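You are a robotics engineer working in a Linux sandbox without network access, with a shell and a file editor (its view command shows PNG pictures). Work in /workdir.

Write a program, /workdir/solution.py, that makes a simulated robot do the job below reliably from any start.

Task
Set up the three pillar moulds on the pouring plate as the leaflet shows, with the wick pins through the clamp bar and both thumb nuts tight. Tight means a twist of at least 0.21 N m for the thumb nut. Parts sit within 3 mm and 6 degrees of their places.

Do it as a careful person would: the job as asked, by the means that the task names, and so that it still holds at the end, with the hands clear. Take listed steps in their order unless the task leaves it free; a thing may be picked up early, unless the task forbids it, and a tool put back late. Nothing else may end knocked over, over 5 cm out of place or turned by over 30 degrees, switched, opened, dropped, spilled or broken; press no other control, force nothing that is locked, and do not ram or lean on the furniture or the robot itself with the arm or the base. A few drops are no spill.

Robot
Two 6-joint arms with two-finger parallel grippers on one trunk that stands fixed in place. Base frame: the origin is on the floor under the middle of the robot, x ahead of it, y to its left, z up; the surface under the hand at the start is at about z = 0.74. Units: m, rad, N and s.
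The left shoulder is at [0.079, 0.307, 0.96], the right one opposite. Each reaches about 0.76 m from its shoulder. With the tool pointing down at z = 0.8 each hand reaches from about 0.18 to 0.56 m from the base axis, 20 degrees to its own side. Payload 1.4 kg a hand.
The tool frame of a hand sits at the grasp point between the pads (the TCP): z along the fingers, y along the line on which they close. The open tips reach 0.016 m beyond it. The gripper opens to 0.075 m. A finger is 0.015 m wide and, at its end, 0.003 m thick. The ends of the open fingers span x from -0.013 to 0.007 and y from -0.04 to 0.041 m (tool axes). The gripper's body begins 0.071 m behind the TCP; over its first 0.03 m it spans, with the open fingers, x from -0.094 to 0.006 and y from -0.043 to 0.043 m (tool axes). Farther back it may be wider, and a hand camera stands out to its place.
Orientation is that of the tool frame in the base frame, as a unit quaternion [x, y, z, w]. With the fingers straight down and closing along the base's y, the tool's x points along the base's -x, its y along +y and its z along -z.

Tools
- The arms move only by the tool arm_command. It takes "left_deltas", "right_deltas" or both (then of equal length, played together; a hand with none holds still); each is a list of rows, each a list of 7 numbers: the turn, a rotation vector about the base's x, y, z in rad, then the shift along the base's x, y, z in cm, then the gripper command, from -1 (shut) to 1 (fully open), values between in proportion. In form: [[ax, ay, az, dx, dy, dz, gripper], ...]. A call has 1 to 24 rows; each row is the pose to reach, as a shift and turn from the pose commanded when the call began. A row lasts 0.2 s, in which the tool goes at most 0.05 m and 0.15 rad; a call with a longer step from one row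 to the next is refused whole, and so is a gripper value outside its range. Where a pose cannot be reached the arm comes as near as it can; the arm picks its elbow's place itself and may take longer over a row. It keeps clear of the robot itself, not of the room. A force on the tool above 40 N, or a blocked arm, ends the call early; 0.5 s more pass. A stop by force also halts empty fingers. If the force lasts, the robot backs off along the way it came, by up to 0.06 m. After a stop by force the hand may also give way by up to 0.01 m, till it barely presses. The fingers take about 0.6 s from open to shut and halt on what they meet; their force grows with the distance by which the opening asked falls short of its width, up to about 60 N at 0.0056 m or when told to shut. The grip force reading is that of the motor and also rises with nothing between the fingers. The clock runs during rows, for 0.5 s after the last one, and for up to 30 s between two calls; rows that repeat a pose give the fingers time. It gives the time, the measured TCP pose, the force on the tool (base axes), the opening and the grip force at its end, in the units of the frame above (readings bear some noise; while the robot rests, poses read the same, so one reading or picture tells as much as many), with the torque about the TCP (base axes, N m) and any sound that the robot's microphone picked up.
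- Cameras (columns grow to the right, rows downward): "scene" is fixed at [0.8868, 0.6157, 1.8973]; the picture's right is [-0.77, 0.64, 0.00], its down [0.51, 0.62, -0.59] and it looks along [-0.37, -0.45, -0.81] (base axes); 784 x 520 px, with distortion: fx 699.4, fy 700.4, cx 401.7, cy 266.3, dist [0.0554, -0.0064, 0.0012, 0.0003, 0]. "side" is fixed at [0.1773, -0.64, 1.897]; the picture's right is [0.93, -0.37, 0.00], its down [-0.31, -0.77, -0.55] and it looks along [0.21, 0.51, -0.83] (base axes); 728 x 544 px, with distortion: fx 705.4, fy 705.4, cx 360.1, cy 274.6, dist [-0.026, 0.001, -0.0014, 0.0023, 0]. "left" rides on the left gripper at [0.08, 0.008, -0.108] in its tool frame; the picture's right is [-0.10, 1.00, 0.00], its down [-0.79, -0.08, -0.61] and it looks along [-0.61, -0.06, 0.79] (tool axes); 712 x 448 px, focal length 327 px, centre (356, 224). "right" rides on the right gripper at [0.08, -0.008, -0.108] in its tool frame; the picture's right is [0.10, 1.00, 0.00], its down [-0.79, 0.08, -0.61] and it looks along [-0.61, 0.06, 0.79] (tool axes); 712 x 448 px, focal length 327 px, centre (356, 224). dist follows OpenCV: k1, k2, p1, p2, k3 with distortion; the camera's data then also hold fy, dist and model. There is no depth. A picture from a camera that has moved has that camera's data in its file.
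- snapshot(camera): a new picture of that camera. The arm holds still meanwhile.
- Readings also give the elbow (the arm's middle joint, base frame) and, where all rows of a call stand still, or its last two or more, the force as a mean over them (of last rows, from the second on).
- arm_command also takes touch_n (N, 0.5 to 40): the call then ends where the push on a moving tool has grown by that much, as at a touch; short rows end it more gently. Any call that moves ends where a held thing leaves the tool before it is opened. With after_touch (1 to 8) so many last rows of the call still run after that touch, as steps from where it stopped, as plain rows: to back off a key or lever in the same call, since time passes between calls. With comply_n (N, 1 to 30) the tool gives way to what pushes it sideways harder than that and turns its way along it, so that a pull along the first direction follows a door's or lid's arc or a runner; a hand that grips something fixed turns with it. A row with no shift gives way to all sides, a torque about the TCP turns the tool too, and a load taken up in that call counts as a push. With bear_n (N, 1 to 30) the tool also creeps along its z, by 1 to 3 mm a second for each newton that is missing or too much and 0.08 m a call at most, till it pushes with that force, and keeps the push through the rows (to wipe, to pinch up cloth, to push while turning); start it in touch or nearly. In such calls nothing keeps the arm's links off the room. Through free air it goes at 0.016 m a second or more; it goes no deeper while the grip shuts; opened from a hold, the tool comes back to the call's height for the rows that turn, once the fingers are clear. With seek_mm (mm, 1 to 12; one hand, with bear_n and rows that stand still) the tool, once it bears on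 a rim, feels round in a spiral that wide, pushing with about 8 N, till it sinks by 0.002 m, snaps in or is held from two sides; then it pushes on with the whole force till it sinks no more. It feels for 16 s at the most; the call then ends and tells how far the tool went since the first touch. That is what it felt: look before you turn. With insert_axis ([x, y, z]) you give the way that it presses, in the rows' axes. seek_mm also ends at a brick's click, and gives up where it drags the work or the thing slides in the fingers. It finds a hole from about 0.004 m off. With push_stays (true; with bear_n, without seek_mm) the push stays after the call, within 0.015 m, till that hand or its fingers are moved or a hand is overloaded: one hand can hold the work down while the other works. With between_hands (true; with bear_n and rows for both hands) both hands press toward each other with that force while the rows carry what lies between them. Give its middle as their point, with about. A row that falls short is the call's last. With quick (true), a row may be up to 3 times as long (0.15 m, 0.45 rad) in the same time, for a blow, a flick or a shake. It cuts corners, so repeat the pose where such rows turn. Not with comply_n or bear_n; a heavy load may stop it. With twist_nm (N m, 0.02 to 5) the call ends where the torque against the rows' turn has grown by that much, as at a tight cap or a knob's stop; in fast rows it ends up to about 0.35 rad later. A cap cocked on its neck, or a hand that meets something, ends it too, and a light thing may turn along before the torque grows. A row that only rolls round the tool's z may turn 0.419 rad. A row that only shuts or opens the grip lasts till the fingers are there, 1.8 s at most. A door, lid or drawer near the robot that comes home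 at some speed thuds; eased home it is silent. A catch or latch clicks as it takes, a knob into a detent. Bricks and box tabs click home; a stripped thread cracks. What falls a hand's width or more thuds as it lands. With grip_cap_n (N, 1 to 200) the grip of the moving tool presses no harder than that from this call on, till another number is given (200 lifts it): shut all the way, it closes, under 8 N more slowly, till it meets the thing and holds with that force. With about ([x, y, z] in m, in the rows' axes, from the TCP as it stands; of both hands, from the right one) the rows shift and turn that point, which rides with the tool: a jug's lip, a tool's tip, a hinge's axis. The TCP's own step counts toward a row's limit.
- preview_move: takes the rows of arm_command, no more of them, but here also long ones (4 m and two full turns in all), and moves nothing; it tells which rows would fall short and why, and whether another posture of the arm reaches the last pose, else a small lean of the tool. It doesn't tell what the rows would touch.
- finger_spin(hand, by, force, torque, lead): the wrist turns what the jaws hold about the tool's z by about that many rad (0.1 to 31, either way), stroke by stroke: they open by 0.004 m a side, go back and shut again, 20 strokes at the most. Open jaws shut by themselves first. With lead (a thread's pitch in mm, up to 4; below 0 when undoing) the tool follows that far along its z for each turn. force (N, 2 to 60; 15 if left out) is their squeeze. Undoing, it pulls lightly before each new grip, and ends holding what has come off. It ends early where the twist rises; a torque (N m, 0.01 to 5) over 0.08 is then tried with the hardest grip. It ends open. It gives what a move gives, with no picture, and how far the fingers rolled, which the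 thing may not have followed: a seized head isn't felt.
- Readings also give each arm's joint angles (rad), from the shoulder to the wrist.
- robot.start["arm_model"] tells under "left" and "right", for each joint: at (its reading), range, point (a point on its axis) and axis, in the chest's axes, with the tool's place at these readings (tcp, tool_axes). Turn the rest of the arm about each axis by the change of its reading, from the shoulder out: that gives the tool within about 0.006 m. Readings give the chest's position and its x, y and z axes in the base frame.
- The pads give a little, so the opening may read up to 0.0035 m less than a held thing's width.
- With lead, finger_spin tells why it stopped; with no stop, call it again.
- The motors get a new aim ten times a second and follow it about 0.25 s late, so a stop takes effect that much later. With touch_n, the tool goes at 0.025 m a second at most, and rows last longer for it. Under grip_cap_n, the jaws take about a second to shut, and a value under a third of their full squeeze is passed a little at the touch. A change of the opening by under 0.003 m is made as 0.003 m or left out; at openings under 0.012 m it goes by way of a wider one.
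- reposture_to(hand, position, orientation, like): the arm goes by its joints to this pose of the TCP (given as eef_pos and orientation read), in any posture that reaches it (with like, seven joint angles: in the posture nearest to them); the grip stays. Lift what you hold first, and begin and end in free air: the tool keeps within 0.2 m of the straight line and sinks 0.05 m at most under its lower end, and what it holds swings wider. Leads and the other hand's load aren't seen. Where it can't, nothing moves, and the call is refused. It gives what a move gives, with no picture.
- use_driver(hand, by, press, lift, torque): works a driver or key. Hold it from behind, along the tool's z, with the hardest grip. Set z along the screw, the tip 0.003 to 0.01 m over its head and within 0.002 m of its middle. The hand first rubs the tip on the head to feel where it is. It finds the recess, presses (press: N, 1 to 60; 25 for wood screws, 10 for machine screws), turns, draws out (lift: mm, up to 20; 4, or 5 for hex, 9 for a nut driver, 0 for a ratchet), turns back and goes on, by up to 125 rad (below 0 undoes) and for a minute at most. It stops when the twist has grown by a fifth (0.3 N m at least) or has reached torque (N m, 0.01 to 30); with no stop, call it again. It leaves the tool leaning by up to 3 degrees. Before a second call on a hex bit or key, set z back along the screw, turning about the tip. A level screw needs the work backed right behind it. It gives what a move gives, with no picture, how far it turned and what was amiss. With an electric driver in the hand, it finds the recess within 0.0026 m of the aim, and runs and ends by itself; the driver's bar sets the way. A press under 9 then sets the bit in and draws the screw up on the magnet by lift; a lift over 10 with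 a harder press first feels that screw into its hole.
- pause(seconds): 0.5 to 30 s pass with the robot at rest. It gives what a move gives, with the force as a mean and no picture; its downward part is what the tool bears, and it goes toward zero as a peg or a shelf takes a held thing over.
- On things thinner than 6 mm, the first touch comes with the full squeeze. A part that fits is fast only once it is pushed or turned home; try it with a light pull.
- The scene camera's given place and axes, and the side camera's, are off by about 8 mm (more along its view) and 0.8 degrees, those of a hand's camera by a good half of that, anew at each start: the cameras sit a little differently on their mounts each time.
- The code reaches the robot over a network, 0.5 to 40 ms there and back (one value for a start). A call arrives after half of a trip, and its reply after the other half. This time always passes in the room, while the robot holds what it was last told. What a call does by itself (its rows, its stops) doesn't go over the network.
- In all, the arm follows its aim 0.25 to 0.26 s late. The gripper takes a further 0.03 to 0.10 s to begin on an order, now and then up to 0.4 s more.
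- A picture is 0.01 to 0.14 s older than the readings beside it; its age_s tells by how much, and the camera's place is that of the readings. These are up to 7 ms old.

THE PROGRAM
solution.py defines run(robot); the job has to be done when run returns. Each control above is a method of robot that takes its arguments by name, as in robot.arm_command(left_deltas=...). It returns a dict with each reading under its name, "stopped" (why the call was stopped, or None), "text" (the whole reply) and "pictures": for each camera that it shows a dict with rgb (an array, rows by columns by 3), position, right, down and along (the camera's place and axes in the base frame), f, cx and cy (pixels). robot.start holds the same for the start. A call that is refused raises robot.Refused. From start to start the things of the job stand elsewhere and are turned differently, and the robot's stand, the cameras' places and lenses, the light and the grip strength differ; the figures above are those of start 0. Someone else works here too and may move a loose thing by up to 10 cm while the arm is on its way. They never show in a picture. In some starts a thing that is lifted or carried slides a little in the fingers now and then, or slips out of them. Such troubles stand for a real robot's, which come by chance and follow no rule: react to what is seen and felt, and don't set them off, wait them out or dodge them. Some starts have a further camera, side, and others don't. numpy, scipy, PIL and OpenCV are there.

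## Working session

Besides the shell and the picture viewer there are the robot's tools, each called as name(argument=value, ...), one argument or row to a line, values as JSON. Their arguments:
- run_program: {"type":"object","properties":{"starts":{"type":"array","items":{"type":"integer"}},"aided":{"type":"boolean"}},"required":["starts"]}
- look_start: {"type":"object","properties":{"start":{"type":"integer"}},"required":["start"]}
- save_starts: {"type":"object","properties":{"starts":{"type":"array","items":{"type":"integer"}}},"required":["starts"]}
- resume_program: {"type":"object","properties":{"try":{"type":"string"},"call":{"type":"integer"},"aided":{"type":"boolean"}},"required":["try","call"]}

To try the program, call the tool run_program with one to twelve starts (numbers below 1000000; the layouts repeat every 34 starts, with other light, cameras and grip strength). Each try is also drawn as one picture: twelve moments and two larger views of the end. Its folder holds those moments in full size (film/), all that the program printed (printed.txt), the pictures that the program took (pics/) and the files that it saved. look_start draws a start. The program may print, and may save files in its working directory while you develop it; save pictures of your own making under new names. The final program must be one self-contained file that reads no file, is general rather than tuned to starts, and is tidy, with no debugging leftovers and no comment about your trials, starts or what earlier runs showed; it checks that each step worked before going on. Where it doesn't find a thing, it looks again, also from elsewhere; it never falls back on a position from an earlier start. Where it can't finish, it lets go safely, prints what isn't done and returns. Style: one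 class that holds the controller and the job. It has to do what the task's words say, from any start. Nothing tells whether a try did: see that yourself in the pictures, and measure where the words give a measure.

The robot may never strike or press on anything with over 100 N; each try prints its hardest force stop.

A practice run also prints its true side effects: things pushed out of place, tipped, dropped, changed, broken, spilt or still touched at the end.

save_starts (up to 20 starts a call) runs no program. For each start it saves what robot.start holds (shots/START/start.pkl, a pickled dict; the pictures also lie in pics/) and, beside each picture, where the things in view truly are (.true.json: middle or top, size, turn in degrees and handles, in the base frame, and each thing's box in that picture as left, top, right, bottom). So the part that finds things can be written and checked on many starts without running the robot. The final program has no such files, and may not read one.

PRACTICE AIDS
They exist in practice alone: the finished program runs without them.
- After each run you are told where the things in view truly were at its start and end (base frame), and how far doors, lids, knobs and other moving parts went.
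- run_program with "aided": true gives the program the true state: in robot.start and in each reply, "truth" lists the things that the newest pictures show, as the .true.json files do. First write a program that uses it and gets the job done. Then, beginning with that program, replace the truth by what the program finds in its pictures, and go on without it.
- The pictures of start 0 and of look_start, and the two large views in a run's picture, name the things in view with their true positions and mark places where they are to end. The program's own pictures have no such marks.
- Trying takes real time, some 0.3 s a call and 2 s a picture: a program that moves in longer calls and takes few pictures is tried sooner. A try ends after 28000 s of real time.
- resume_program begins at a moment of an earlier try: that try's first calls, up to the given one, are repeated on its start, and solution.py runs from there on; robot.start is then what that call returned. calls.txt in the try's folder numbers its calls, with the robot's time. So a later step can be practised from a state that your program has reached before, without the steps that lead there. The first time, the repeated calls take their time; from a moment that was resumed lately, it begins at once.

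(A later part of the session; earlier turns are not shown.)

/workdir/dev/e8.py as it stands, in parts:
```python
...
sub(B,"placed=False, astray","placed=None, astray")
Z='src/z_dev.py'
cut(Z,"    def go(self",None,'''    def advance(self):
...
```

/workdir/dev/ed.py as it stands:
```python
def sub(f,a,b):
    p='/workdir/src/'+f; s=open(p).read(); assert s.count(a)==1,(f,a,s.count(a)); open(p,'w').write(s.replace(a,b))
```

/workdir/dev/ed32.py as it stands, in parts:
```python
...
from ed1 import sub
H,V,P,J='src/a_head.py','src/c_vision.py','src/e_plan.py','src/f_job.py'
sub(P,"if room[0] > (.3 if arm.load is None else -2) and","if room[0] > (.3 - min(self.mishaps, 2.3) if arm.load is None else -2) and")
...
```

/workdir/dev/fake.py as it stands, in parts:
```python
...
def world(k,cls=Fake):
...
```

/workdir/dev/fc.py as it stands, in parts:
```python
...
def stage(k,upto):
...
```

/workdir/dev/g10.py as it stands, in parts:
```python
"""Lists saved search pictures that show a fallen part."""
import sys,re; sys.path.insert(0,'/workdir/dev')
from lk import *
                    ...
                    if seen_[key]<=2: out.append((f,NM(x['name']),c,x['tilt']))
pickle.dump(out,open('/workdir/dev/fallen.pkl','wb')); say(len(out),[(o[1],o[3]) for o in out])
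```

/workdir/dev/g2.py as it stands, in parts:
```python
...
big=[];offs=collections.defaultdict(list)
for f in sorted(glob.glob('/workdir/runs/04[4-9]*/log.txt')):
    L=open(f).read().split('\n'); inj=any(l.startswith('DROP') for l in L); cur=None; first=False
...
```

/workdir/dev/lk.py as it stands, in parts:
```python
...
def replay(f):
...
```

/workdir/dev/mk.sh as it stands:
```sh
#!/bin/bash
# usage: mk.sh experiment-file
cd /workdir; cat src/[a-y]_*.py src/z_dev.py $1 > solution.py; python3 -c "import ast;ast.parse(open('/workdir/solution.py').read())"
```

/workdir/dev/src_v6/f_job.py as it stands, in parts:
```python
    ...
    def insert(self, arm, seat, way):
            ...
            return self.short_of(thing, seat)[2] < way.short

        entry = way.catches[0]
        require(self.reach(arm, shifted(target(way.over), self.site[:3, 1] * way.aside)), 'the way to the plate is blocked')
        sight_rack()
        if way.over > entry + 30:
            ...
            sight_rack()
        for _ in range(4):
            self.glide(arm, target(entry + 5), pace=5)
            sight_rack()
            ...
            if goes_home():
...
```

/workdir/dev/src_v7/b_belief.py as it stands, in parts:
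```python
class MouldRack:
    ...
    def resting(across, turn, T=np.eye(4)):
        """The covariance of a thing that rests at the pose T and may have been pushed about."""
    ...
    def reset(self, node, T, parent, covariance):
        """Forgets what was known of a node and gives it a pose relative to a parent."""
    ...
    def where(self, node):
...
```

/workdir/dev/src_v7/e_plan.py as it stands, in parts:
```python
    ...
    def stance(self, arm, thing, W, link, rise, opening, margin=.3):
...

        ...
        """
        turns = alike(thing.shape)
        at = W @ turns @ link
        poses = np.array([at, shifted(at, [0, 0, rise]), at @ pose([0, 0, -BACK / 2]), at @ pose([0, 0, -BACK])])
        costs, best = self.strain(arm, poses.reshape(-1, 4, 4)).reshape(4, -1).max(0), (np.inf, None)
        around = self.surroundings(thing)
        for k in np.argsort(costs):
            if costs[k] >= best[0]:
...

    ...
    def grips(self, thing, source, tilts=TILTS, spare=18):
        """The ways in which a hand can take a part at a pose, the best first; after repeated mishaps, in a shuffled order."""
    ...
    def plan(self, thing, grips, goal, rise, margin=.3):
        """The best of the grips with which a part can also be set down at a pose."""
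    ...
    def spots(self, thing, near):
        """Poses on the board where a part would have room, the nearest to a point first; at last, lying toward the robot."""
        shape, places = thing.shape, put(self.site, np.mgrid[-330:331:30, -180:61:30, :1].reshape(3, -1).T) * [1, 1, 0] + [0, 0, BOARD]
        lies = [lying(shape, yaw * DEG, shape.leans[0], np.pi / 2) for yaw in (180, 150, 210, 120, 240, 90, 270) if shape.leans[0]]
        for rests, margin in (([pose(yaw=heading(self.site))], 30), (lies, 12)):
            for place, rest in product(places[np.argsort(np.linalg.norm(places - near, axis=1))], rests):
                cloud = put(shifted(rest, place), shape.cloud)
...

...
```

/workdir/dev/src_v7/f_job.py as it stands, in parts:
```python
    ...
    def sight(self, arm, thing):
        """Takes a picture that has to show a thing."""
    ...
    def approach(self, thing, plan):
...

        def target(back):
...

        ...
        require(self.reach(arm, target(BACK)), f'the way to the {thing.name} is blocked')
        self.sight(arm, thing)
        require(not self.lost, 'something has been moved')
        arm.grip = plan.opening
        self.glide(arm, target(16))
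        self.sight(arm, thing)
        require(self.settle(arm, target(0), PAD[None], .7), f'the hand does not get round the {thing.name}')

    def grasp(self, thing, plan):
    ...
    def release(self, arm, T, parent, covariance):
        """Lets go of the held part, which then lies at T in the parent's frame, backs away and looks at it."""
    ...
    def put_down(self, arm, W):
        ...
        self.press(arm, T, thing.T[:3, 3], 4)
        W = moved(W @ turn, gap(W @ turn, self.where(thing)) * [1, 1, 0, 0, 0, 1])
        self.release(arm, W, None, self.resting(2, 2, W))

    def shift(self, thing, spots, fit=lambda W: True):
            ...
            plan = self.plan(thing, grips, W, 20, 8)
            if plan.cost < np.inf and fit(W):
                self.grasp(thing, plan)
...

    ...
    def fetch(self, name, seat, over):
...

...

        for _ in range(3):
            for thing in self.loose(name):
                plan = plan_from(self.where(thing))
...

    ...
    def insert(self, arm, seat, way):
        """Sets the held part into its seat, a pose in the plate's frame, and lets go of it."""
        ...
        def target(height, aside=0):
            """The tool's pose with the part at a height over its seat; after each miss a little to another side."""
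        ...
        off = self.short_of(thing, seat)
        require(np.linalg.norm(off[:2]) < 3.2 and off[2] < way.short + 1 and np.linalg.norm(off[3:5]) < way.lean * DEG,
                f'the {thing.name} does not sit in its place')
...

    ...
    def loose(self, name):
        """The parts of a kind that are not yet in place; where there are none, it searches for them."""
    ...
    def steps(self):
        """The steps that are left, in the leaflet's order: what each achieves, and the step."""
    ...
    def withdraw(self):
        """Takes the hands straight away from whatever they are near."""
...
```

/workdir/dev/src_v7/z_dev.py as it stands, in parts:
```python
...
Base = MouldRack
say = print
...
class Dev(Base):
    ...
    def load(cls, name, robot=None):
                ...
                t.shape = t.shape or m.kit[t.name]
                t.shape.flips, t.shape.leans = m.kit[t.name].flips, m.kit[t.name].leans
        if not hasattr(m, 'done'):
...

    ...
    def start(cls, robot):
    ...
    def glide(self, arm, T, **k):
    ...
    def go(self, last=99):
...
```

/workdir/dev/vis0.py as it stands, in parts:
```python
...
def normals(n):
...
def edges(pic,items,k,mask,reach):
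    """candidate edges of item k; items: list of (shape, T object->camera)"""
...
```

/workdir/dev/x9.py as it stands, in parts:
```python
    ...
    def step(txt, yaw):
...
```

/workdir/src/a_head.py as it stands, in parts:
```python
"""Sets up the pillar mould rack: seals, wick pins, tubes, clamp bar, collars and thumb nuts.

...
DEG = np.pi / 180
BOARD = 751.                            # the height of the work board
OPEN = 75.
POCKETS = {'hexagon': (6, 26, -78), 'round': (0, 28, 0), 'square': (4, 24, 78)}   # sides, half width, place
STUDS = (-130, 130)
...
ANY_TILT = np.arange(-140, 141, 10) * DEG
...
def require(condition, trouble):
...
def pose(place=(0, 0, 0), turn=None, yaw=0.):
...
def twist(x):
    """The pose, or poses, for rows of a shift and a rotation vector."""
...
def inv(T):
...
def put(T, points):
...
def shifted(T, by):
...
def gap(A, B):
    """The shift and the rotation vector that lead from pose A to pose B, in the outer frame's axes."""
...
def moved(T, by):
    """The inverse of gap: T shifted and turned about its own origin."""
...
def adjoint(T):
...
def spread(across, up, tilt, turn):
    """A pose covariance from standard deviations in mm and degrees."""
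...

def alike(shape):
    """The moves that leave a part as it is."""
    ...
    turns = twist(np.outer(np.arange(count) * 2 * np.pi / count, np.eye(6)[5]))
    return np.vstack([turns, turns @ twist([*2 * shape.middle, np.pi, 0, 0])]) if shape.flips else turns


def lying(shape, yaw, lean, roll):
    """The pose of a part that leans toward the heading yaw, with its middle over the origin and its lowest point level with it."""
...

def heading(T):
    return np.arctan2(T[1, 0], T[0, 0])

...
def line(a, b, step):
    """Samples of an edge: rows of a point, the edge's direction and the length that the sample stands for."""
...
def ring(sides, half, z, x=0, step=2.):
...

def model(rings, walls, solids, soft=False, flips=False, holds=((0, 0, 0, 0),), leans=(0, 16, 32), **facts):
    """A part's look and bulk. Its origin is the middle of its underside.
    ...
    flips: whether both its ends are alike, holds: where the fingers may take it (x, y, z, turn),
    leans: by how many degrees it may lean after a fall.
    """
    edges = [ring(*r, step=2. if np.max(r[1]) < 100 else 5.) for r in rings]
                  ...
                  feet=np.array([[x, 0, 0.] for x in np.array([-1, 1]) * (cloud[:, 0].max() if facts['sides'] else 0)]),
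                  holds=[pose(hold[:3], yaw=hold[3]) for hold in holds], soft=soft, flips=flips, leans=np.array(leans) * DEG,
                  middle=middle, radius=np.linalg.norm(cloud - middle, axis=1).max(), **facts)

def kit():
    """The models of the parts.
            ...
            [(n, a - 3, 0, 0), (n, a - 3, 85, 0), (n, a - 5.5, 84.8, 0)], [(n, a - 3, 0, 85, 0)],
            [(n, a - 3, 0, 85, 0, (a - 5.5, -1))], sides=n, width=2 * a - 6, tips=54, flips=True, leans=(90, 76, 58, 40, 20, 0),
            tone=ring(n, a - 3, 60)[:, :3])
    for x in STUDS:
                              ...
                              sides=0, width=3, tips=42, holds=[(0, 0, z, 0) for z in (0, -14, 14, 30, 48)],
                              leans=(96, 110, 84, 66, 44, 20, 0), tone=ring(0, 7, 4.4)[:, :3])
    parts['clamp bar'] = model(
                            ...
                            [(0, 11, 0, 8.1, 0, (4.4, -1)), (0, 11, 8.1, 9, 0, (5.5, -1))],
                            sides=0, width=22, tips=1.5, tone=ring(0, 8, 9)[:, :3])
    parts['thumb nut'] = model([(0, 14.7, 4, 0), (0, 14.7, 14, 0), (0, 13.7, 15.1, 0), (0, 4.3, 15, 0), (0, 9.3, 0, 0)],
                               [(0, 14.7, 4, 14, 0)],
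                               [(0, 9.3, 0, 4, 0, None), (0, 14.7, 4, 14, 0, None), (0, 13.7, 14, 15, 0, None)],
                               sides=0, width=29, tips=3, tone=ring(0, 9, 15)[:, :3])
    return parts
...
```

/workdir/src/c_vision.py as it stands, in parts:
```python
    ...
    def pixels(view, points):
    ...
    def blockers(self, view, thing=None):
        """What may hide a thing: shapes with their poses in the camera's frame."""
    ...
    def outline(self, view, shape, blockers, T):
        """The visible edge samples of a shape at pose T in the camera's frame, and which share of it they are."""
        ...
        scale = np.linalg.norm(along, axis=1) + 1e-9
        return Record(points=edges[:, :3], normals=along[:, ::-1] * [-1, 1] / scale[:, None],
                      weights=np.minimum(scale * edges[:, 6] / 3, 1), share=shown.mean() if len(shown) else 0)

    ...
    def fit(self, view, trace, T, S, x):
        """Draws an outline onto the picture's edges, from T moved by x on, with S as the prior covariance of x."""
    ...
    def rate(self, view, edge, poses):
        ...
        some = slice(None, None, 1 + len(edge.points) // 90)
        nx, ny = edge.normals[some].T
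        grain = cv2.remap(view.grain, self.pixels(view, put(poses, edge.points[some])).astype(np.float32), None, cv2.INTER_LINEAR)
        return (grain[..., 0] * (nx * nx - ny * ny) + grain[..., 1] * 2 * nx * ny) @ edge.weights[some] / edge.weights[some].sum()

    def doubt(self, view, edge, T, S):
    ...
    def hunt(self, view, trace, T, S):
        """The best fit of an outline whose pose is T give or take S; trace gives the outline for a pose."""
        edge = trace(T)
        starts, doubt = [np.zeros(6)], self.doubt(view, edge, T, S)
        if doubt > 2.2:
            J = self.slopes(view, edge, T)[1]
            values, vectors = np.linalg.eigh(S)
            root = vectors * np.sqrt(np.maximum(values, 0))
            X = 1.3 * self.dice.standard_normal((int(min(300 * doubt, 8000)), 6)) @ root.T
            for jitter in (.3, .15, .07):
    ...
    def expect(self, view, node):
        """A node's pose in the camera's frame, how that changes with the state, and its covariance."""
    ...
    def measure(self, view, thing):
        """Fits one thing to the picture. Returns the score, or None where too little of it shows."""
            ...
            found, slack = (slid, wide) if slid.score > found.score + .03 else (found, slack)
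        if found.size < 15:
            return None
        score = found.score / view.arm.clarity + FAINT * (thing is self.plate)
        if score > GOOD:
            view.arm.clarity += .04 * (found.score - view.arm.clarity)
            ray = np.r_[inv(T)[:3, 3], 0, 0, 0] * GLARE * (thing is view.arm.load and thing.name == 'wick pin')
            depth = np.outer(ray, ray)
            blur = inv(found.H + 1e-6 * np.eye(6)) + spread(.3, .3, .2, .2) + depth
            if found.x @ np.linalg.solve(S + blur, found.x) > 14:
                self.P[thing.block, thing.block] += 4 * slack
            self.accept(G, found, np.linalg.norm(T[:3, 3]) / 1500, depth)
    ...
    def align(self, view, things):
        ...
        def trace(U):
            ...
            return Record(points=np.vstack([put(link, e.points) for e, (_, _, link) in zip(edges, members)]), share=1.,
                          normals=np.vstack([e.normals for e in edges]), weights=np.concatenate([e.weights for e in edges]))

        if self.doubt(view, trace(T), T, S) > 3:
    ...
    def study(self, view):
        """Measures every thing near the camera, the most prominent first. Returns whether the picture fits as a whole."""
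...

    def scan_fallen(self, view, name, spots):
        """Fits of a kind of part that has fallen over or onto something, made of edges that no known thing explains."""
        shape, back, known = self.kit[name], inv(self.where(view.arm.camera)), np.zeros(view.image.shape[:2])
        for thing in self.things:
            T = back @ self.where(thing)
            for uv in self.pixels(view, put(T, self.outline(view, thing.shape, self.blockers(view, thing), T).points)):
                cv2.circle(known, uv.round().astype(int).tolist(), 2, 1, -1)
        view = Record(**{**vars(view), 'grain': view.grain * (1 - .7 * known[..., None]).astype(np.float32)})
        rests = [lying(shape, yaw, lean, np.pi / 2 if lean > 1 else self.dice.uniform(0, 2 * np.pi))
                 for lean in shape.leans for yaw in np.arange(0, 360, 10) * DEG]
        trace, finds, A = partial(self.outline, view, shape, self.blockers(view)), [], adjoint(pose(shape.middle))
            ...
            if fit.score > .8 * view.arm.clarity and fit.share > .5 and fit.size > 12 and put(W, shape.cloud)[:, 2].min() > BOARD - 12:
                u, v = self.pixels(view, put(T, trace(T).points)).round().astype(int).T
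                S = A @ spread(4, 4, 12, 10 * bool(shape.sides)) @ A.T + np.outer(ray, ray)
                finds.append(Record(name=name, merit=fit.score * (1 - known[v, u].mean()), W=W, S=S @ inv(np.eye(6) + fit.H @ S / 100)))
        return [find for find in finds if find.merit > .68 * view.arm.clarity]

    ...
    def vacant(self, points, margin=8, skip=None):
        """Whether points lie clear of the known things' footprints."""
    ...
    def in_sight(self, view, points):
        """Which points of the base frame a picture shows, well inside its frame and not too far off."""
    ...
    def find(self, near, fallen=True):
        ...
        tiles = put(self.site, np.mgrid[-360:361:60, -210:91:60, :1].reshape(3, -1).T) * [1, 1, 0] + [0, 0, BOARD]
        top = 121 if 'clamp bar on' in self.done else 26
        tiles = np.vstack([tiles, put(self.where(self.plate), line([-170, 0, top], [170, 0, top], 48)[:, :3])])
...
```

```bash
cd /workdir; cat > dev/g11.py <<'E'
"""Rank of the true pose among the fallen finds."""
import sys; sys.path.insert(0,'/workdir/dev')
from lk import *
cases=pickle.load(open('/workdir/dev/fallen.pkl','rb')); res=[]
for f,name,c,tilt in cases[int(sys.argv[1])::int(sys.argv[2])]:
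    m,a,v=replay(f); Base.study(m,v)
    tiles = put(m.site, np.mgrid[-360:361:60, -210:91:60, :1].reshape(3, -1).T) * [1, 1, 0] + [0, 0, BOARD]
    top = 121 if 'clamp bar on' in m.done else 26
    tiles = np.vstack([tiles, put(m.where(m.plate), line([-170, 0, top], [170, 0, top], 48)[:, :3])])
    finds=sorted(m.scan_fallen(v,name,tiles[m.in_sight(v,tiles+[0,0,20])]),key=lambda f:-f.merit); tried=[]
    for x in finds:
        p=put(x.W,m.kit[name].middle)[0]
        if all(np.linalg.norm(p-o)>15 for o,_ in tried): tried.append((p,x))
    ok=[i for i,(p,x) in enumerate(tried) if np.linalg.norm(p-c)<16]
    res.append(ok[0] if ok else 9)
    say(f[14:],name,tilt,put(inv(m.site),c[None])[0].round(),'rank',ok[:1],[round(float(x.merit/a.clarity),2) for _,x in tried[:5]],flush=True)
say('first',sum(r==0 for r in res),'top4',sum(r<4 for r in res),'of',len(res))
E
export OMP_NUM_THREADS=1; python3 dev/g11.py 0 2 > /tmp/a.txt 2>&1 & python3 dev/g11.py 1 2 > /tmp/b.txt 2>&1; wait; sort /tmp/a.txt /tmp/b.txt > /tmp/old.txt; grep -v "rank \[0\]" /tmp/old.txt
python3 - <<'E'
import sys; sys.path.insert(0,'dev')
from ed import sub
sub('c_vision.py','''    def scan_fallen(self, view, name, spots):
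        """Fits of a kind of part that has fallen over or onto something, made of edges that no known thing explains."""
        shape, back, known = self.kit[name], inv(self.where(view.arm.camera)), np.zeros(view.image.shape[:2])
        for thing in self.things:
            T = back @ self.where(thing)
            for uv in self.pixels(view, put(T, self.outline(view, thing.shape, self.blockers(view, thing), T).points)):
                cv2.circle(known, uv.round().astype(int).tolist(), 2, 1, -1)
        view = Record(**{**vars(view), 'grain': view.grain * (1 - .7 * known[..., None]).astype(np.float32)})
''','''    def scan_fallen(self, view, name, spots):
        """Fits of a kind of part that has fallen over or onto something, made of edges that no known thing explains."""
        shape, back, known = self.kit[name], inv(self.where(view.arm.camera)), np.zeros_like(view.grain)
        for thing in self.things:
            T = back @ self.where(thing)
            edge = self.outline(view, thing.shape, self.blockers(view, thing), T)
            for uv, grain in zip(self.pixels(view, put(T, edge.points)), edge.grain):
                cv2.circle(known, uv.round().astype(int).tolist(), 2, grain.tolist(), -1)
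        view = Record(**{**vars(view), 'grain': view.grain - .7 * known * np.maximum((known * view.grain).sum(2, keepdims=True), 0)})
''')
sub('c_vision.py','''                u, v = self.pixels(view, put(T, trace(T).points)).round().astype(int).T
                S = A @ spread(4, 4, 12, 10 * bool(shape.sides)) @ A.T + np.outer(ray, ray)
                finds.append(Record(name=name, merit=fit.score * (1 - known[v, u].mean()), W=W, S=S @ inv(np.eye(6) + fit.H @ S / 100)))
''','''                edge = trace(T)
                u, v = self.pixels(view, put(T, edge.points)).round().astype(int).T
                fresh = 1 - np.maximum((known[v, u] * edge.grain).sum(1), 0).mean()
                at_rim = (np.abs(put(inv(self.site) @ W, shape.middle)[0, :2] - BOARD_MIDDLE) > BOARD_HALF - 15).any()
                S = A @ spread(4, 4, 12, 10 * bool(shape.sides)) @ A.T + np.outer(ray, ray)
                finds.append(Record(name=name, merit=fit.score * fresh * (1 - .25 * at_rim), W=W, S=S @ inv(np.eye(6) + fit.H @ S / 100)))
''')
sub('c_vision.py','''        return Record(points=edges[:, :3], normals=along[:, ::-1] * [-1, 1] / scale[:, None],
                      weights=''','''        nx, ny = along[:, ::-1].T * [[-1], [1]] / scale
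        return Record(points=edges[:, :3], normals=np.c_[nx, ny], grain=np.c_[nx * nx - ny * ny, 2 * nx * ny],
                      weights=''')
sub('c_vision.py','''        nx, ny = edge.normals[some].T
''','')
sub('c_vision.py','''        return (grain[..., 0] * (nx * nx - ny * ny) + grain[..., 1] * 2 * nx * ny) @ edge.weights[some] / edge.weights[some].sum()
''','''        return grain.reshape(len(poses), -1) @ (edge.grain[some] * edge.weights[some, None]).ravel() / edge.weights[some].sum()
''')
sub('c_vision.py','''                          normals=np.vstack([e.normals for e in edges]), weights=np.concatenate([e.weights for e in edges]))
''','''                          **{key: np.concatenate([vars(e)[key] for e in edges]) for key in ('normals', 'grain', 'weights')})
''')
sub('a_head.py',"OPEN = 75.\n","BOARD_MIDDLE, BOARD_HALF = np.array([[0, -60], [380, 160]])      # its extent, in the frame of the plate as it is found\nOPEN = 75.\n")
E
python3 dev/g11.py 0 2 > /tmp/a.txt 2>&1 & python3 dev/g11.py 1 2 > /tmp/b.txt 2>&1; wait; echo NEW; sort /tmp/a.txt /tmp/b.txt | tee /tmp/new.txt | grep -v "rank \[0\]"
```

```text
  FORGET clamp bar [327. 145. 751.] 0.10424008253618404
048_start11/lk_205.pkl hexagon tube 90 [-16. 146.  16.] rank [] [0.82]
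048_start11/lk_256.pkl wick pin 110 [-135.   -6.   20.] rank [] [0.91, 0.9, 0.82, 0.76]
048_start11/lk_375.pkl wick pin 110 [-136.   -5.   20.] rank [] []
048_start11/lk_463.pkl hexagon tube 90 [-16. 146.  16.] rank [] []
048_start11/lk_463.pkl wick pin 94 [ 30. 147.  -3.] rank [] []
048_start11/lk_636.pkl wick pin 94 [ 30. 148.  -3.] rank [] []
048_start13/lk_270.pkl wick pin 97 [26. 37. 30.] rank [3] [0.91, 0.91, 0.83, 0.68]
048_start13/lk_280.pkl wick pin 96 [-30. -90.  21.] rank [] []
048_start13/lk_288.pkl wick pin 96 [-30. -91.  21.] rank [] [1.17, 0.69]
048_start19/lk_183.pkl wick pin 110 [-137.  -24.   21.] rank [] [1.01, 0.94, 0.93, 0.9, 0.88]
048_start19/lk_251.pkl wick pin 110 [-138.  -20.   21.] rank [] [1.06, 1.02, 0.98, 0.96, 0.9]
048_start19/lk_251.pkl wick pin 91 [-32.   1.  36.] rank [] [1.06, 1.02, 0.98, 0.96, 0.9]
048_start19/lk_263.pkl wick pin 110 [-136.  -21.   21.] rank [] []
048_start19/lk_263.pkl wick pin 91 [-30.  -0.  36.] rank [] []
048_start19/lk_428.pkl wick pin 82 [-57.  79.   8.] rank [] [0.87]
048_start19/lk_428.pkl wick pin 97 [-31.   9.  30.] rank [] [0.87]
048_start19/lk_436.pkl wick pin 97 [-31.   9.  30.] rank [] [0.94]
048_start20/lk_192.pkl hexagon tube 76 [ 21. -56.  36.] rank [] []
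048_start20/lk_216.pkl wick pin 49 [105.  26.  68.] rank [1] [0.78, 0.74]
048_start26/lk_320.pkl round tube 100 [  7. -83.  31.] rank [1] [0.78, 0.72]
048_start29/lk_235.pkl wick pin 104 [-119.   82.   12.] rank [] [0.76]
048_start30/lk_133.pkl wick pin 111 [-64.  47.  21.] rank [] []
048_start30/lk_143.pkl wick pin 111 [-64.  47.  21.] rank [] [0.95]
049_start55/lk_154.pkl wick pin 96 [-41.   0.  18.] rank [2] [0.9, 0.82, 0.73]
051_start74/lk_155.pkl wick pin 91 [-28. -31.  36.] rank [] [1.12, 1.09]
051_start74/lk_163.pkl wick pin 91 [-28. -31.  36.] rank [] [0.9]
051_start74/lk_334.pkl wick pin 11 [-89. -33.  86.] rank [] [1.04, 0.95]
051_start74/lk_340.pkl wick pin 11 [-90. -32.  87.] rank [] []
051_start74/lk_505.pkl wick pin 73 [-78.   9.  26.] rank [] []
051_start74/lk_507.pkl wick pin 73 [-78.   9.  26.] rank [] [1.04]
first 5 top4 8 of 21
first 6 top4 7 of 20
NEW
  FORGET clamp bar [327. 145. 751.] 0.10424008253618404
048_start11/lk_205.pkl hexagon tube 90 [-16. 146.  16.] rank [] []
048_start11/lk_375.pkl wick pin 110 [-136.   -5.   20.] rank [] []
048_start11/lk_463.pkl hexagon tube 90 [-16. 146.  16.] rank [] []
048_start11/lk_463.pkl wick pin 94 [ 30. 147.  -3.] rank [] []
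048_start11/lk_636.pkl wick pin 94 [ 30. 148.  -3.] rank [] []
048_start13/lk_270.pkl wick pin 97 [26. 37. 30.] rank [] [0.69, 0.68]
048_start13/lk_280.pkl wick pin 96 [-30. -90.  21.] rank [] []
048_start19/lk_183.pkl wick pin 110 [-137.  -24.   21.] rank [1] [1.0, 0.84, 0.71, 0.71]
048_start19/lk_251.pkl wick pin 110 [-138.  -20.   21.] rank [2] [1.06, 0.77, 0.76, 0.74, 0.72]
048_start19/lk_251.pkl wick pin 91 [-32.   1.  36.] rank [] [1.06, 0.77, 0.76, 0.74, 0.72]
048_start19/lk_263.pkl wick pin 110 [-136.  -21.   21.] rank [1] [1.12, 0.82, 0.72, 0.72]
048_start19/lk_428.pkl wick pin 82 [-57.  79.   8.] rank [] [0.85, 0.83, 0.68]
048_start19/lk_428.pkl wick pin 97 [-31.   9.  30.] rank [] [0.85, 0.83, 0.68]
048_start19/lk_436.pkl wick pin 97 [-31.   9.  30.] rank [3] [0.97, 0.93, 0.9, 0.75]
048_start20/lk_192.pkl hexagon tube 76 [ 21. -56.  36.] rank [] []
048_start29/lk_235.pkl wick pin 104 [-119.   82.   12.] rank [] [0.83]
048_start30/lk_133.pkl wick pin 111 [-64.  47.  21.] rank [] []
048_start30/lk_143.pkl wick pin 111 [-64.  47.  21.] rank [] [0.71]
049_start55/lk_154.pkl wick pin 96 [-41.   0.  18.] rank [1] [0.92, 0.86]
051_start74/lk_334.pkl wick pin 11 [-89. -33.  86.] rank [] [0.78, 0.75, 0.72]
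051_start74/lk_340.pkl wick pin 11 [-90. -32.  87.] rank [] []
051_start74/lk_505.pkl wick pin 73 [-78.   9.  26.] rank [] []
051_start74/lk_507.pkl wick pin 73 [-78.   9.  26.] rank [] [0.78]
first 9 top4 11 of 21
first 9 top4 12 of 20
```

```bash
cd /workdir; python3 - <<'E'
import sys; sys.path.insert(0,'dev')
from ed import sub
sub('a_head.py','''    parts['thumb nut'] = model([(0, 14.7, 4, 0), (0, 14.7, 14, 0), (0, 13.7, 15.1, 0), (0, 4.3, 15, 0), (0, 9.3, 0, 0)],
                               [(0, 14.7, 4, 14, 0)],
''','''    parts['thumb nut'] = model([(0, half, z, 0) for half, z in ((14.7, 4), (14.7, 14), (13.7, 15.1), (4.3, 15), (9.3, 0), (9.3, 4), (4, 0))],
                               [(0, 14.7, 4, 14, 0)],
''')
E
cat > dev/g12.py <<'E'
import sys; sys.path.insert(0,'/workdir/dev')
from lk import *
rows=[]
for f in sorted(sum((glob.glob(f'/workdir/runs/{p}/lk_*.pkl') for p in sys.argv[1:]),[])):
    d=pickle.load(open(f,'rb'))
    if not any(t.name=='thumb nut' and t.parent is None for t in d['things']) or len(d['done'])<12: continue
    m,a,v=replay(f); Base.study(m,v)
    for t in m.things:
        if t.name=='thumb nut' and t.parent is None and t.score:
            T,G,S=m.expect(v,t); tr=partial(m.outline,v,t.shape,m.blockers(v,t)); F=twist([*2*t.shape.middle,np.pi,0,0]); A=adjoint(inv(F))
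            S=S+m.resting(2,0,t.T); s=[m.hunt(v,tr,T,S).score/a.clarity,m.hunt(v,tr,T@F,A@S@A.T).score/a.clarity]
            c=put(m.where(t),t.shape.middle)[0]; x=min((x for x in m.truth if x['name']=='thumb nut'),key=lambda x:np.linalg.norm(1000*np.array(x['centre'])-c),default={})
            rows.append([t.distance,*s,x.get('tilt',0),tr(T).share])
            if x.get('tilt',0)>90 or s[1]>s[0]-.03: say(f[14:],np.array(rows[-1]))
r=np.array(rows); r=r[r[:,3]<9]
for lo,hi in ((0,170),(170,220),(220,280),(280,400)):
    k=(r[:,0]>lo)&(r[:,0]<=hi)
    if k.any(): say(lo,hi,k.sum(),'upright',np.percentile(r[k,1],[0,5,50]),'flip-up',np.percentile(r[k,2]-r[k,1],[50,95,100]))
E
export OMP_NUM_THREADS=1; python3 dev/g12.py "051_start6*" "051_start7[0-3]" > /tmp/a.txt 2>&1 & python3 dev/g12.py "051_start7[4-9]" > /tmp/b.txt 2>&1; wait; cat /tmp/a.txt /tmp/b.txt
```

```text
051_start69/lk_373.pkl [329.64   0.96   1.   180.     1.  ]
051_start69/lk_375.pkl [330.03   0.92   0.99 180.     1.  ]
051_start69/lk_379.pkl [329.99   0.91   1.02 180.     1.  ]
051_start69/lk_381.pkl [328.35   0.91   0.99 180.     1.  ]
051_start69/lk_383.pkl [210.45   0.85   1.   180.     1.  ]
051_start69/lk_385.pkl [161.05   0.84   0.97 180.     1.  ]
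0 170 13 upright [0.92 0.93 0.99] flip-up [-0.36 -0.27 -0.26]
170 220 23 upright [0.83 0.87 0.97] flip-up [-0.32 -0.16 -0.16]
220 280 24 upright [0.87 0.91 0.96] flip-up [-0.23 -0.17 -0.11]
280 400 31 upright [0.92 0.95 0.99] flip-up [-0.22 -0.16 -0.13]
  FORGET thumb nut [ 585. -170.  751.] 0.15628974064267298
051_start75/lk_315.pkl [272.83   0.9    0.89   0.     0.57]
051_start76/lk_340.pkl [209.45   0.86   0.84   0.     0.33]
0 170 13 upright [0.89 0.9  1.  ] flip-up [-0.4  -0.26 -0.23]
170 220 24 upright [0.86 0.89 0.98] flip-up [-0.33 -0.06 -0.02]
220 280 29 upright [0.89 0.9  0.95] flip-up [-0.24 -0.11 -0.01]
280 400 30 upright [0.89 0.93 0.97] flip-up [-0.21 -0.15 -0.13]
```

```bash
cd /workdir; python3 - <<'E'
import sys; sys.path.insert(0,'dev')
from ed import sub
H,V,P,J='a_head.py','c_vision.py','e_plan.py','f_job.py'
sub(H,'''    return np.vstack([turns, turns @ twist([*2 * shape.middle, np.pi, 0, 0])]) if shape.flips else turns
''','''    return np.vstack([turns, turns @ flip(shape)]) if shape.flips else turns
''')
sub(H,'''def alike(shape):''','''def flip(shape):
    return twist([*2 * shape.middle, np.pi, 0, 0])


def alike(shape):''')
sub(H,'''def heading(T):''','''def toppled(shape, W):
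    """The pose in which a part comes to rest, upright or on its side, that is let go on the board at the pose W."""
    lean = np.arccos(min(W[2, 2], 1))
    fall = shape.leans[0] * (lean > 1) - lean
    W = moved(W, np.r_[0, 0, 0, np.cross([0, 0, 1], W[:3, 2]) * fall / max(np.sin(lean), 1e-3)])
    return shifted(W, [0, 0, BOARD - put(W, shape.cloud)[:, 2].min()])


def heading(T):''')
sub(H,"leans=(0, 16, 32), **facts):","leans=(0, 16, 32), stages=(), **facts):")
sub(H,'''    leans: by how many degrees it may lean after a fall.
''','''    leans: by how many degrees it may lean after a fall, first as it lies on its side,
    stages: at which leans it may be put down, where one move does not stand it up.
''')
sub(H,"leans=np.array(leans) * DEG,\n","leans=np.array(leans) * DEG,\n                  stages=np.array(stages) * DEG,")
sub(H,"stages=np.array(stages) * DEG,                  middle","stages=np.array(stages) * DEG, middle")
sub(H,"leans=(90, 76, 58, 40, 20, 0),\n            tone","leans=(90, 76, 58, 40, 20, 0),\n            stages=[90], tone")
sub(H,"leans=(96, 110, 84, 66, 44, 20, 0), tone","leans=(96, 110, 84, 66, 44, 20, 0), stages=[96], tone")
sub(H,"sides=0, width=22, tips=1.5, tone","sides=0, width=22, tips=1.5, leans=(90, 0, 16, 32), stages=(35, 90), tone")
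sub(H,"sides=0, width=29, tips=3, tone=ring(0, 9, 15)[:, :3])","sides=0, width=29, tips=3, leans=(90, 180, 0, 16, 32), stages=(30, 102), tone=ring(0, 10, 10)[:, :3])")
sub(V,'''        if found.size < 15:
            return None
''','''        if found.size < 15:
            return None
        if thing.name == 'thumb nut' and thing.name in self.strayed and not thing.placed and thing is not view.arm.load and share > .6:
            F = flip(thing.shape)
            A = adjoint(F)
            if self.hunt(view, trace, T @ F, A @ (S + 4 * slack) @ A.T).score > found.score + .025:
                self.reset(thing, thing.T @ F, thing.parent, A @ (self.P[thing.block, thing.block] + 4 * slack) @ A.T)
                self.lost.append(self.where(thing)[:3, 3])
                return self.measure(view, thing)
''')
sub(V,"for yaw in np.arange(0, 360, 10) * DEG]","for yaw in np.arange(0, 360, 10 if shape.sides or lean % np.pi else 360) * DEG]")
sub(P,'''        turns = alike(thing.shape)
        at = W @ turns @ link
''','''        turns = alike(thing.shape)
        turns = turns[(W @ turns @ link)[:, 2, 2] < -.25]       # the fingers point downward
        if not len(turns):
            return np.inf, None
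        at = W @ turns @ link
''')
sub(P,'''the nearest to a point first; at last, lying toward the robot."""''','''the nearest to a point first; at last, leaning toward the robot."""''')
sub(P,'''        lies = [lying(shape, yaw * DEG, shape.leans[0], np.pi / 2) for yaw in (180, 150, 210, 120, 240, 90, 270) if shape.leans[0]]
        for rests, margin in (([pose(yaw=heading(self.site))], 30), (lies, 12)):
''','''        stages = [([lying(shape, yaw * DEG, lean, np.pi / 2) for yaw in (180, 150, 210, 120, 240, 90, 270)], 12) for lean in shape.stages]
        for rests, margin in ([pose(yaw=heading(self.site))], 30), *stages:
''')
sub(J,'''        self.sight(arm, thing)
        require(not self.lost, 'something has been moved')
        arm.grip = plan.opening
        self.glide(arm, target(16))
        self.sight(arm, thing)
''','''        self.sight(arm, thing)
        require(not self.lost, 'something has been moved')
        arm.grip = plan.opening
        self.glide(arm, target(16))
        self.sight(arm, thing)
        require(not self.lost, 'something has been moved')
''')
sub(J,'''        W = moved(W @ turn, gap(W @ turn, self.where(thing)) * [1, 1, 0, 0, 0, 1])
        self.release(arm, W, None, self.resting(2, 2, W))
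''','''        W = moved(toppled(thing.shape, W) @ turn, gap(W @ turn, self.where(thing)) * [1, 1, 0, 0, 0, 1])
        self.release(arm, W, None, self.resting(4, 4, W))
''')
sub(J,"plan.cost < np.inf and fit(W):","plan.cost < np.inf and fit(toppled(thing.shape, W)):")
sub(J,'''        for _ in range(3):
            for thing in self.loose(name):''','''        for _ in range(4):
            for thing in self.loose(name):''')
sub(J,"np.linalg.norm(off[:2]) < 3.2 and off[2] < way.short + 1 and","np.linalg.norm(off[:2]) < 3.2 and -3.5 < off[2] < way.short + 1 and")
sub('z_dev.py',"t.shape.flips, t.shape.leans = m.kit[t.name].flips, m.kit[t.name].leans","t.shape.flips, t.shape.leans, t.shape.stages = m.kit[t.name].flips, m.kit[t.name].leans, m.kit[t.name].stages")
E
sed -i "s#runs/04\[4-9\]\*#runs/0[45][149]*#" dev/g2.py; python3 dev/g2.py | tail -12; cat dev/g5.py
```

```text
051_start74  487 wick pin [-19.8   0.1   7.4] [ 0.  -1.5 -0.1]
051_start76  306 collar 2.0 [-2.4 -0.  -4.7] [-0.   2.3  0. ]
hexagon seal 38 z [-0.4 -0.   0.2  0.6  1.3] xy [0.4 0.9 1.1] lean [0.3 0.9 1.5] true z [(22.0, 37), (23.0, 1)]
round seal 38 z [-2.2 -1.8 -0.3  0.4  0.6] xy [0.7 1.4 1.7] lean [0.4 1.5 1.9] true z [(22.0, 38)]
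square seal 37 z [-0.8 -0.3  0.4  1.1  2.1] xy [0.5 0.9 0.9] lean [0.3 0.7 0.8] true z [(22.0, 37)]
wick pin 101 z [-1.1 -0.7 -0.3  0.5  3.3] xy [ 0.4  0.9 12.3] lean [0.8 1.8 3.8] true z [(78.0, 100), (35.0, 1)]
hexagon tube 32 z [-1.6 -1.3 -0.6  0.   0.1] xy [1.1 2.4 2.4] lean [0.6 1.5 1.7] true z [(66.0, 32)]
round tube 31 z [-0.7 -0.6 -0.3  0.2  0.3] xy [0.4 1.2 1.3] lean [0.2 0.6 2. ] true z [(66.0, 25), (67.0, 6)]
square tube 31 z [-0.8 -0.7  0.   0.4  0.8] xy [0.5 2.1 2.2] lean [0.2 1.3 1.4] true z [(66.0, 31)]
clamp bar 31 z [-0.1  0.1  0.6  1.1  1.5] xy [0.4 0.8 0.9] lean [0.2 0.9 1.5] true z [(115.0, 31)]
collar 62 z [0.  0.1 0.5 0.9 1.3] xy [0.4 0.8 1.2] lean [1.2 1.7 2.1] true z [(125.0, 60), (126.0, 2)]
thumb nut 62 z [-4.8  1.5  2.1  2.6  2.7] xy [0.5 0.8 2.2] lean [0.3 0.6 1.7] true z [(145.0, 61), (137.0, 1)]
"""Feasibility of recovering parts that lie on or behind the plate, in the fake world."""
import sys; sys.path.insert(0,'/workdir/dev')
from fc import *
def rest(m,t,p,yaw):
    bodies=m.surroundings(t).bodies[:-3]
    sh=t.shape; dense=sh.cloud if sh.flips else np.vstack([sh.cloud,line([0,0,4],[0,0,108],2)[:,:3]]); best=None
    com=sh.middle if sh.flips else np.array([0,0,20.]); Ws=[]
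    for lean in range(66,126,2):
        Ws.append(min((shifted(lying(sh,yaw,lean*DEG,r),p) for r in (0,np.pi/2)),key=lambda W:put(W,sh.middle)[0,2]))
    Ws=np.array(Ws); pts=put(Ws,dense).reshape(-1,3); lift=np.zeros(len(pts))
    for b in bodies:
        a,c=crossing(b,0,pts,p+[0,0,1e5]); lift=np.maximum(lift,np.where(c>a,c*1e5,0))
    lift=lift.reshape(len(Ws),-1).max(1); i=(put(Ws,com[None])[:,0,2]+lift).argmin()
    return shifted(Ws[i],[0,0,lift[i]]) if lift[i]<30 and 0<i<len(Ws)-1 else None
def case(seed,kind):
    rng=np.random.default_rng(seed); k=int(rng.integers(34))
    m=stage(k,kind); step=m.steps()[0][1]; name,x,_=step.args; t=m.loose(name)[0]; m.loose=lambda n:[t]
    while True:
        rel=np.array([x+rng.normal()*35,rng.uniform(-60,110),0]); p=put(m.where(m.plate),rel[None])[0]; yaw=rng.uniform(0,2*np.pi)
        W=rest(m,t,p,yaw)
        if W is not None and put(W,t.shape.cloud)[:,2].min()<BOARD+13 and (kind=='pin' or abs(rel[1])>50): break
    m.reset(t,W,None,m.resting(1,1)); m.log=[]
    return m,t,step,f"{seed} L{k} {rel[:2].round()} {p[:2].round()} yaw {yaw/DEG:.0f} lean {np.arccos(W[2,2])/DEG:.0f}"
if __name__=='__main__':
  for seed in eval(sys.argv[1]):
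    m,t,step,tag=case(seed,sys.argv[2]); t0=time.time(); m.mishaps=int(sys.argv[3])
    try: step(); tr=None
    except RuntimeError as e: tr=e
    say(tag,'cpu',round(time.time()-t0),'OK' if not tr else f'FAIL {len(m.grips(t,m.where(t),ANY_TILT,9))} {tr}',' '.join(m.log[:3]),flush=True)
```

```bash
cd /workdir; grep -n "toppled\|stages\|flip(" src/[a-f]_*.py | cut -c1-170; cat dev/fc.py | head -30
cat > dev/g13.py <<'E'
"""Feasibility of recovering overturned nuts and collars, in the fake world."""
import sys; sys.path.insert(0,'/workdir/dev')
from fc import *
kind=sys.argv[2]
for seed in eval(sys.argv[1]):
    rng=np.random.default_rng(seed); k=int(rng.integers(34))
    m=stage(k,kind); step=m.steps()[0][1]; name,x,_=step.args; t=m.loose(name)[0]; m.loose=lambda n:[t]
    lean=float(sys.argv[3])*DEG
    while True:
        rel=np.array([rng.uniform(-300,200)*np.sign(rng.uniform(-1,3)),rng.uniform(-190,20),0]); p=put(m.site,rel[None])[0]; yaw=rng.uniform(0,2*np.pi)
        W=shifted(lying(t.shape,yaw,lean,np.pi/2),p)
        if m.vacant(put(W,t.shape.cloud),3,t).all(): break
    m.reset(t,W,None,m.resting(1,1)); m.log=[]; t0=time.time(); m.mishaps=1
    try: step(); tr=None
    except RuntimeError as e: tr=e
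    say(f"{seed} L{k} {rel[:2].round()} {p[:2].round()} yaw {yaw/DEG:.0f}",'cpu',round(time.time()-t0),'OK' if not tr else f'FAIL {len(m.grips(t,m.where(t),ANY_TILT,9))} {tr}',' '.join(m.log[:5]),flush=True)
E
export OMP_NUM_THREADS=1; timeout 400 python3 dev/g13.py "range(16)" nut 180 > /tmp/a.txt 2>&1 & (timeout 200 python3 dev/g13.py "range(20,30)" nut 90;  timeout 200 python3 dev/g13.py "range(30,40)" collar 90) > /tmp/b.txt 2>&1; wait; cat /tmp/a.txt; echo; cat /tmp/b.txt
```

```text
src/a_head.py:135:def flip(shape):
src/a_head.py:143:    return np.vstack([turns, turns @ flip(shape)]) if shape.flips else turns
src/a_head.py:152:def toppled(shape, W):
src/a_head.py:202:def model(rings, walls, solids, soft=False, flips=False, holds=((0, 0, 0, 0),), leans=(0, 16, 32), stages=(), **facts):
src/a_head.py:209:    stages: at which leans it may be put down, where one move does not stand it up.
src/a_head.py:220:                  stages=np.array(stages) * DEG, middle=middle, radius=np.linalg.norm(cloud - middle, axis=1).max(), **facts)
src/a_head.py:245:            stages=[90], tone=ring(n, a - 3, 60)[:, :3])
src/a_head.py:255:                              leans=(96, 110, 84, 66, 44, 20, 0), stages=[96], tone=ring(0, 7, 4.4)[:, :3])
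src/a_head.py:262:                            sides=0, width=22, tips=1.5, leans=(90, 0, 16, 32), stages=(35, 90), tone=ring(0, 8, 9)[:, :3])
src/a_head.py:266:                               sides=0, width=29, tips=3, leans=(90, 180, 0, 16, 32), stages=(30, 102), tone=ring(0, 10, 10)[:, :3])
src/c_vision.py:173:            F = flip(thing.shape)
src/e_plan.py:62:        stages = [([lying(shape, yaw * DEG, lean, np.pi / 2) for yaw in (180, 150, 210, 120, 240, 90, 270)], 12) for lean in shape.stages]
src/e_plan.py:63:        for rests, margin in ([pose(yaw=heading(self.site))], 30), *stages:
src/f_job.py:82:        W = moved(toppled(thing.shape, W) @ turn, gap(W @ turn, self.where(thing)) * [1, 1, 0, 0, 0, 1])
src/f_job.py:90:            if plan.cost < np.inf and fit(toppled(thing.shape, W)):
"""Feasibility of standing up lying parts in the fake world."""
import sys; sys.path.insert(0,'/workdir/dev')
from fake import *
rng=np.random.default_rng(int(sys.argv[1]) if sys.argv[1].isdigit() else 0)
def stage(k,upto):
    m=world(k); 
    for what,_ in m.steps():
        pass
    m.done|={'parts found'}
    m.advance()
    for what,step in m.steps():
        if upto in what: break
        name,x,_=step.args; way=SEATS[name.split()[-1]]
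        t=m.loose(name)[0]; m.reset(t,pose([x,0,way.height]),m.plate,spread(.2,.05,.05,.5)); t.placed=what; m.done.add(what)
    return m
if __name__=='__main__':
  for trial in range(int(sys.argv[2])):
    k=int(rng.integers(34)); kind=['tube','pin'][trial%2]
    m=stage(k,kind); step=m.steps()[int(rng.integers(3))][1]; name=step.args[0]; t=m.loose(name)[0]; m.loose=lambda n:[t]
    while True:
        p=put(m.site,np.array([[rng.uniform(-60,300)*(1 if kind=='tube' else -1),rng.uniform(-130,-20),0]]))[0]; p[2]=BOARD
        yaw=rng.uniform(0,2*np.pi)
        W=shifted(lying(t.shape,yaw,t.shape.leans[0],np.pi/2 if t.shape.sides!=6 else 0),p)
        if t.shape.sides==6: W=min((shifted(lying(t.shape,yaw,t.shape.leans[0],r),p) for r in (0,np.pi/2)),key=lambda W:put(W,t.shape.middle)[0,2])
        if m.vacant(put(W,t.shape.cloud),3,t).all(): break
    m.reset(t,W,None,m.resting(1,1)); t0=time.time(); m.log=[]
    tr=m.attempt(step)
    say(k,name,put(inv(m.site),p[None])[0,:2].round(),p[:2].round(),'yaw',round(yaw/DEG),'cpu',round(time.time()-t0),'OK' if not tr else 'FAIL',' '.join(m.log[:3]),flush=True)
0 L28 [ 165. -187.] [321. -85.] yaw 293 cpu 4 OK tnL-130 tnL60
1 L16 [-175.    9.] [557. 456.] yaw 112 cpu 14 OK tnL-130 tnL-40 tnL40
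2 L28 [-151. -171.] [337. 231.] yaw 216 cpu 4 OK tnL-130 tnL60
3 L27 [-182.  -68.] [402. 238.] yaw 34 cpu 4 OK tnL-130 tnL60
4 L24 [ -44. -173.] [343. 200.] yaw 219 cpu 4 OK tnL-130 tnL60
5 L22 [ 104. -130.] [327.  37.] yaw 19 cpu 5 OK tnL-130 tnL60
6 L15 [239. -11.] [542. -39.] yaw 3 cpu 15 OK tnL-130 tnL-40 tnL50
7 L32 [ 149. -143.] [365. 131.] yaw 108 cpu 19 OK tnL-130 tnL-40 tnL50
8 L24 [194. -24.] [486. -42.] yaw 313 cpu 5 OK tnL-130 tnL60
9 L14 [ -81. -176.] [388. 126.] yaw 2 cpu 5 OK tnL-130 tnL60
10 L26 [-196. -159.] [352. 378.] yaw 185 cpu 18 OK tnL-130 tnL-40 tnL50
11 L4 [ -50. -184.] [320. 252.] yaw 53 cpu 15 OK tnL-130 tnL-40 tnL50
12 L20 [-173. -152.] [318. 317.] yaw 126 cpu 4 OK tnL-130 tnL60
13 L30 [ 128. -135.] [274. 130.] yaw 28 cpu 18 OK tnL-130 tnL-40 tnL0
14 L5 [ -14. -177.] [384. 199.] yaw 233 cpu 18 OK tnL-130 tnL-40 tnL50
15 L31 [ 108. -181.] [277.  72.] yaw 206 cpu 5 OK tnL-130 tnL60

20 L30 [ 69. -80.] [331. 187.] yaw 147 cpu 10 OK tnL-60 tnL0
21 L10 [   3. -171.] [386. 153.] yaw 227 cpu 1 OK tnL60
22 L26 [200. -53.] [458. -18.] yaw 165 cpu 19 OK tnL-40 tnL50
23 L1 [ -21. -166.] [392. 201.] yaw 235 cpu 1 OK tnL60
24 L13 [-97. -84.] [324. 327.] yaw 203 cpu 6 OK tnL-70 tnL0
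25 L17 [ 300. -113.] [442. -26.] yaw 1 cpu 6 OK tnL80 tnL20
26 L29 [183. -40.] [367.  11.] yaw 293 cpu 5 OK tnR50 tnL0
27 L0 [ 143. -122.] [ 395. -100.] yaw 335 cpu 1 OK tnR60
28 L22 [ 142. -183.] [273.  -1.] yaw 18 cpu 2 OK tnL60
29 L31 [ -47. -134.] [324. 227.] yaw 47 cpu 10 OK tnL70 tnL0
30 L3 [ 85. -66.] [348. 170.] yaw 282 cpu 2 OK ccL60
31 L18 [-266.  -91.] [417. 540.] yaw 244 cpu 12 OK ccL-40 ccL0
32 L29 [ -14. -122.] [289. 209.] yaw 247 cpu 1 OK ccL60
33 L29 [ -16. -137.] [275. 211.] yaw 212 cpu 54 OK ccL-90 ccL-40 ccL0
34 L2 [182. -48.] [464.  -3.] yaw 274 cpu 18 OK ccR70 ccL10
35 L3 [-300.    1.] [427. 553.] yaw 292 cpu 1 FAIL 14 the way to the collar is blocked ccL60
36 L13 [-101. -105.] [303. 331.] yaw 246 cpu 1 OK ccL60
37 L5 [ -75. -176.] [385. 260.] yaw 66 cpu 1 OK ccL60
38 L8 [-175.  -57.] [453. 365.] yaw 336 cpu 5 OK ccL120 ccL60
39 L33 [  30. -126.] [338. 202.] yaw 209 cpu 1 OK ccL60
```

```bash
cd /workdir; ls runs/051_start69/tr_*; echo /workdir/runs/051_start69/tr_368.pkl > dev/resume.txt; cat > dev/x19.py <<'E'


def run(robot):
    m = Dev.start(robot)
    m.withdraw()
    m.go()
E
dev/mk.sh dev/x19.py
```

```text
runs/051_start69/tr_244.pkl
runs/051_start69/tr_30.pkl
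runs/051_start69/tr_368.pkl
runs/051_start69/tr_577.pkl
runs/051_start69/tr_582.pkl
runs/051_start69/tr_586.pkl
runs/051_start69/tr_591.pkl
runs/051_start69/tr_595.pkl
runs/051_start69/tr_599.pkl
runs/051_start69/tr_603.pkl
```

resume_program(
  try="051_start69",
  call=368,
  aided=true,
)

```text
start 69: the program ran to its end; ended at 1220 s after 316 calls; force stops 0; side effects: none; picture: runs/053_start69/film.png
truly, at the start (base frame, m): pouring plate middle [0.558, 0.18, 0.822], turned -90.0 degrees; hexagon seal middle [0.498, 0.41, 0.761], turned -90.0 degrees; wick pin middle [0.598, 0.5, 0.805], turned -90.0 degrees; hexagon mould tube middle [0.398, -0.05, 0.793], turned -90.0 degrees; round seal middle [0.398, 0.41, 0.761], turned -90.0 degrees; wick pin middle [0.498, 0.5, 0.805], turned -90.0 degrees; round mould tube middle [0.598, -0.05, 0.793], turned -90.0 degrees; square seal middle [0.598, 0.41, 0.761], turned -90.0 degrees; wick pin middle [0.398, 0.5, 0.805], turned -90.0 degrees; square mould tube middle [0.498, -0.05, 0.793], turned -90.0 degrees; clamp bar middle [0.408, 0.18, 0.757], turned -90.0 degrees; nylon collar middle [0.398, -0.14, 0.755], turned -90.0 degrees; nylon collar middle [0.463, -0.14, 0.755], turned -90.0 degrees; thumb nut middle [0.533, -0.14, 0.758], turned -90.0 degrees; thumb nut middle [0.603, -0.14, 0.758], turned -90.0 degrees; pillar mould work board middle [0.498, 0.18, 0.745], turned -90.0 degrees
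truly, at the end (base frame, m): pouring plate middle [0.523, 0.181, 0.822], turned -90.0 degrees; hexagon seal middle [0.523, 0.259, 0.773], turned -90.0 degrees; wick pin middle [0.522, 0.102, 0.829], turned -140.0 degrees; hexagon mould tube middle [0.523, 0.259, 0.817], turned -91.0 degrees; round seal middle [0.522, 0.181, 0.773], turned -44.0 degrees; wick pin middle [0.522, 0.181, 0.829], turned -139.0 degrees; round mould tube middle [0.522, 0.181, 0.817], turned -102.0 degrees; square seal middle [0.523, 0.102, 0.773], turned -90.0 degrees; wick pin middle [0.523, 0.259, 0.829], turned 143.0 degrees; square mould tube middle [0.522, 0.102, 0.817], turned -91.0 degrees; clamp bar middle [0.523, 0.181, 0.866], turned 90.0 degrees; nylon collar middle [0.524, 0.31, 0.876], turned -43.0 degrees; nylon collar middle [0.523, 0.05, 0.876], turned -73.0 degrees; thumb nut middle [0.523, 0.051, 0.888], turned -81.0 degrees; thumb nut middle [0.523, 0.311, 0.888], turned -89.0 degrees
TROUBLE 419 the thumb nut slipped out of the fingers
```

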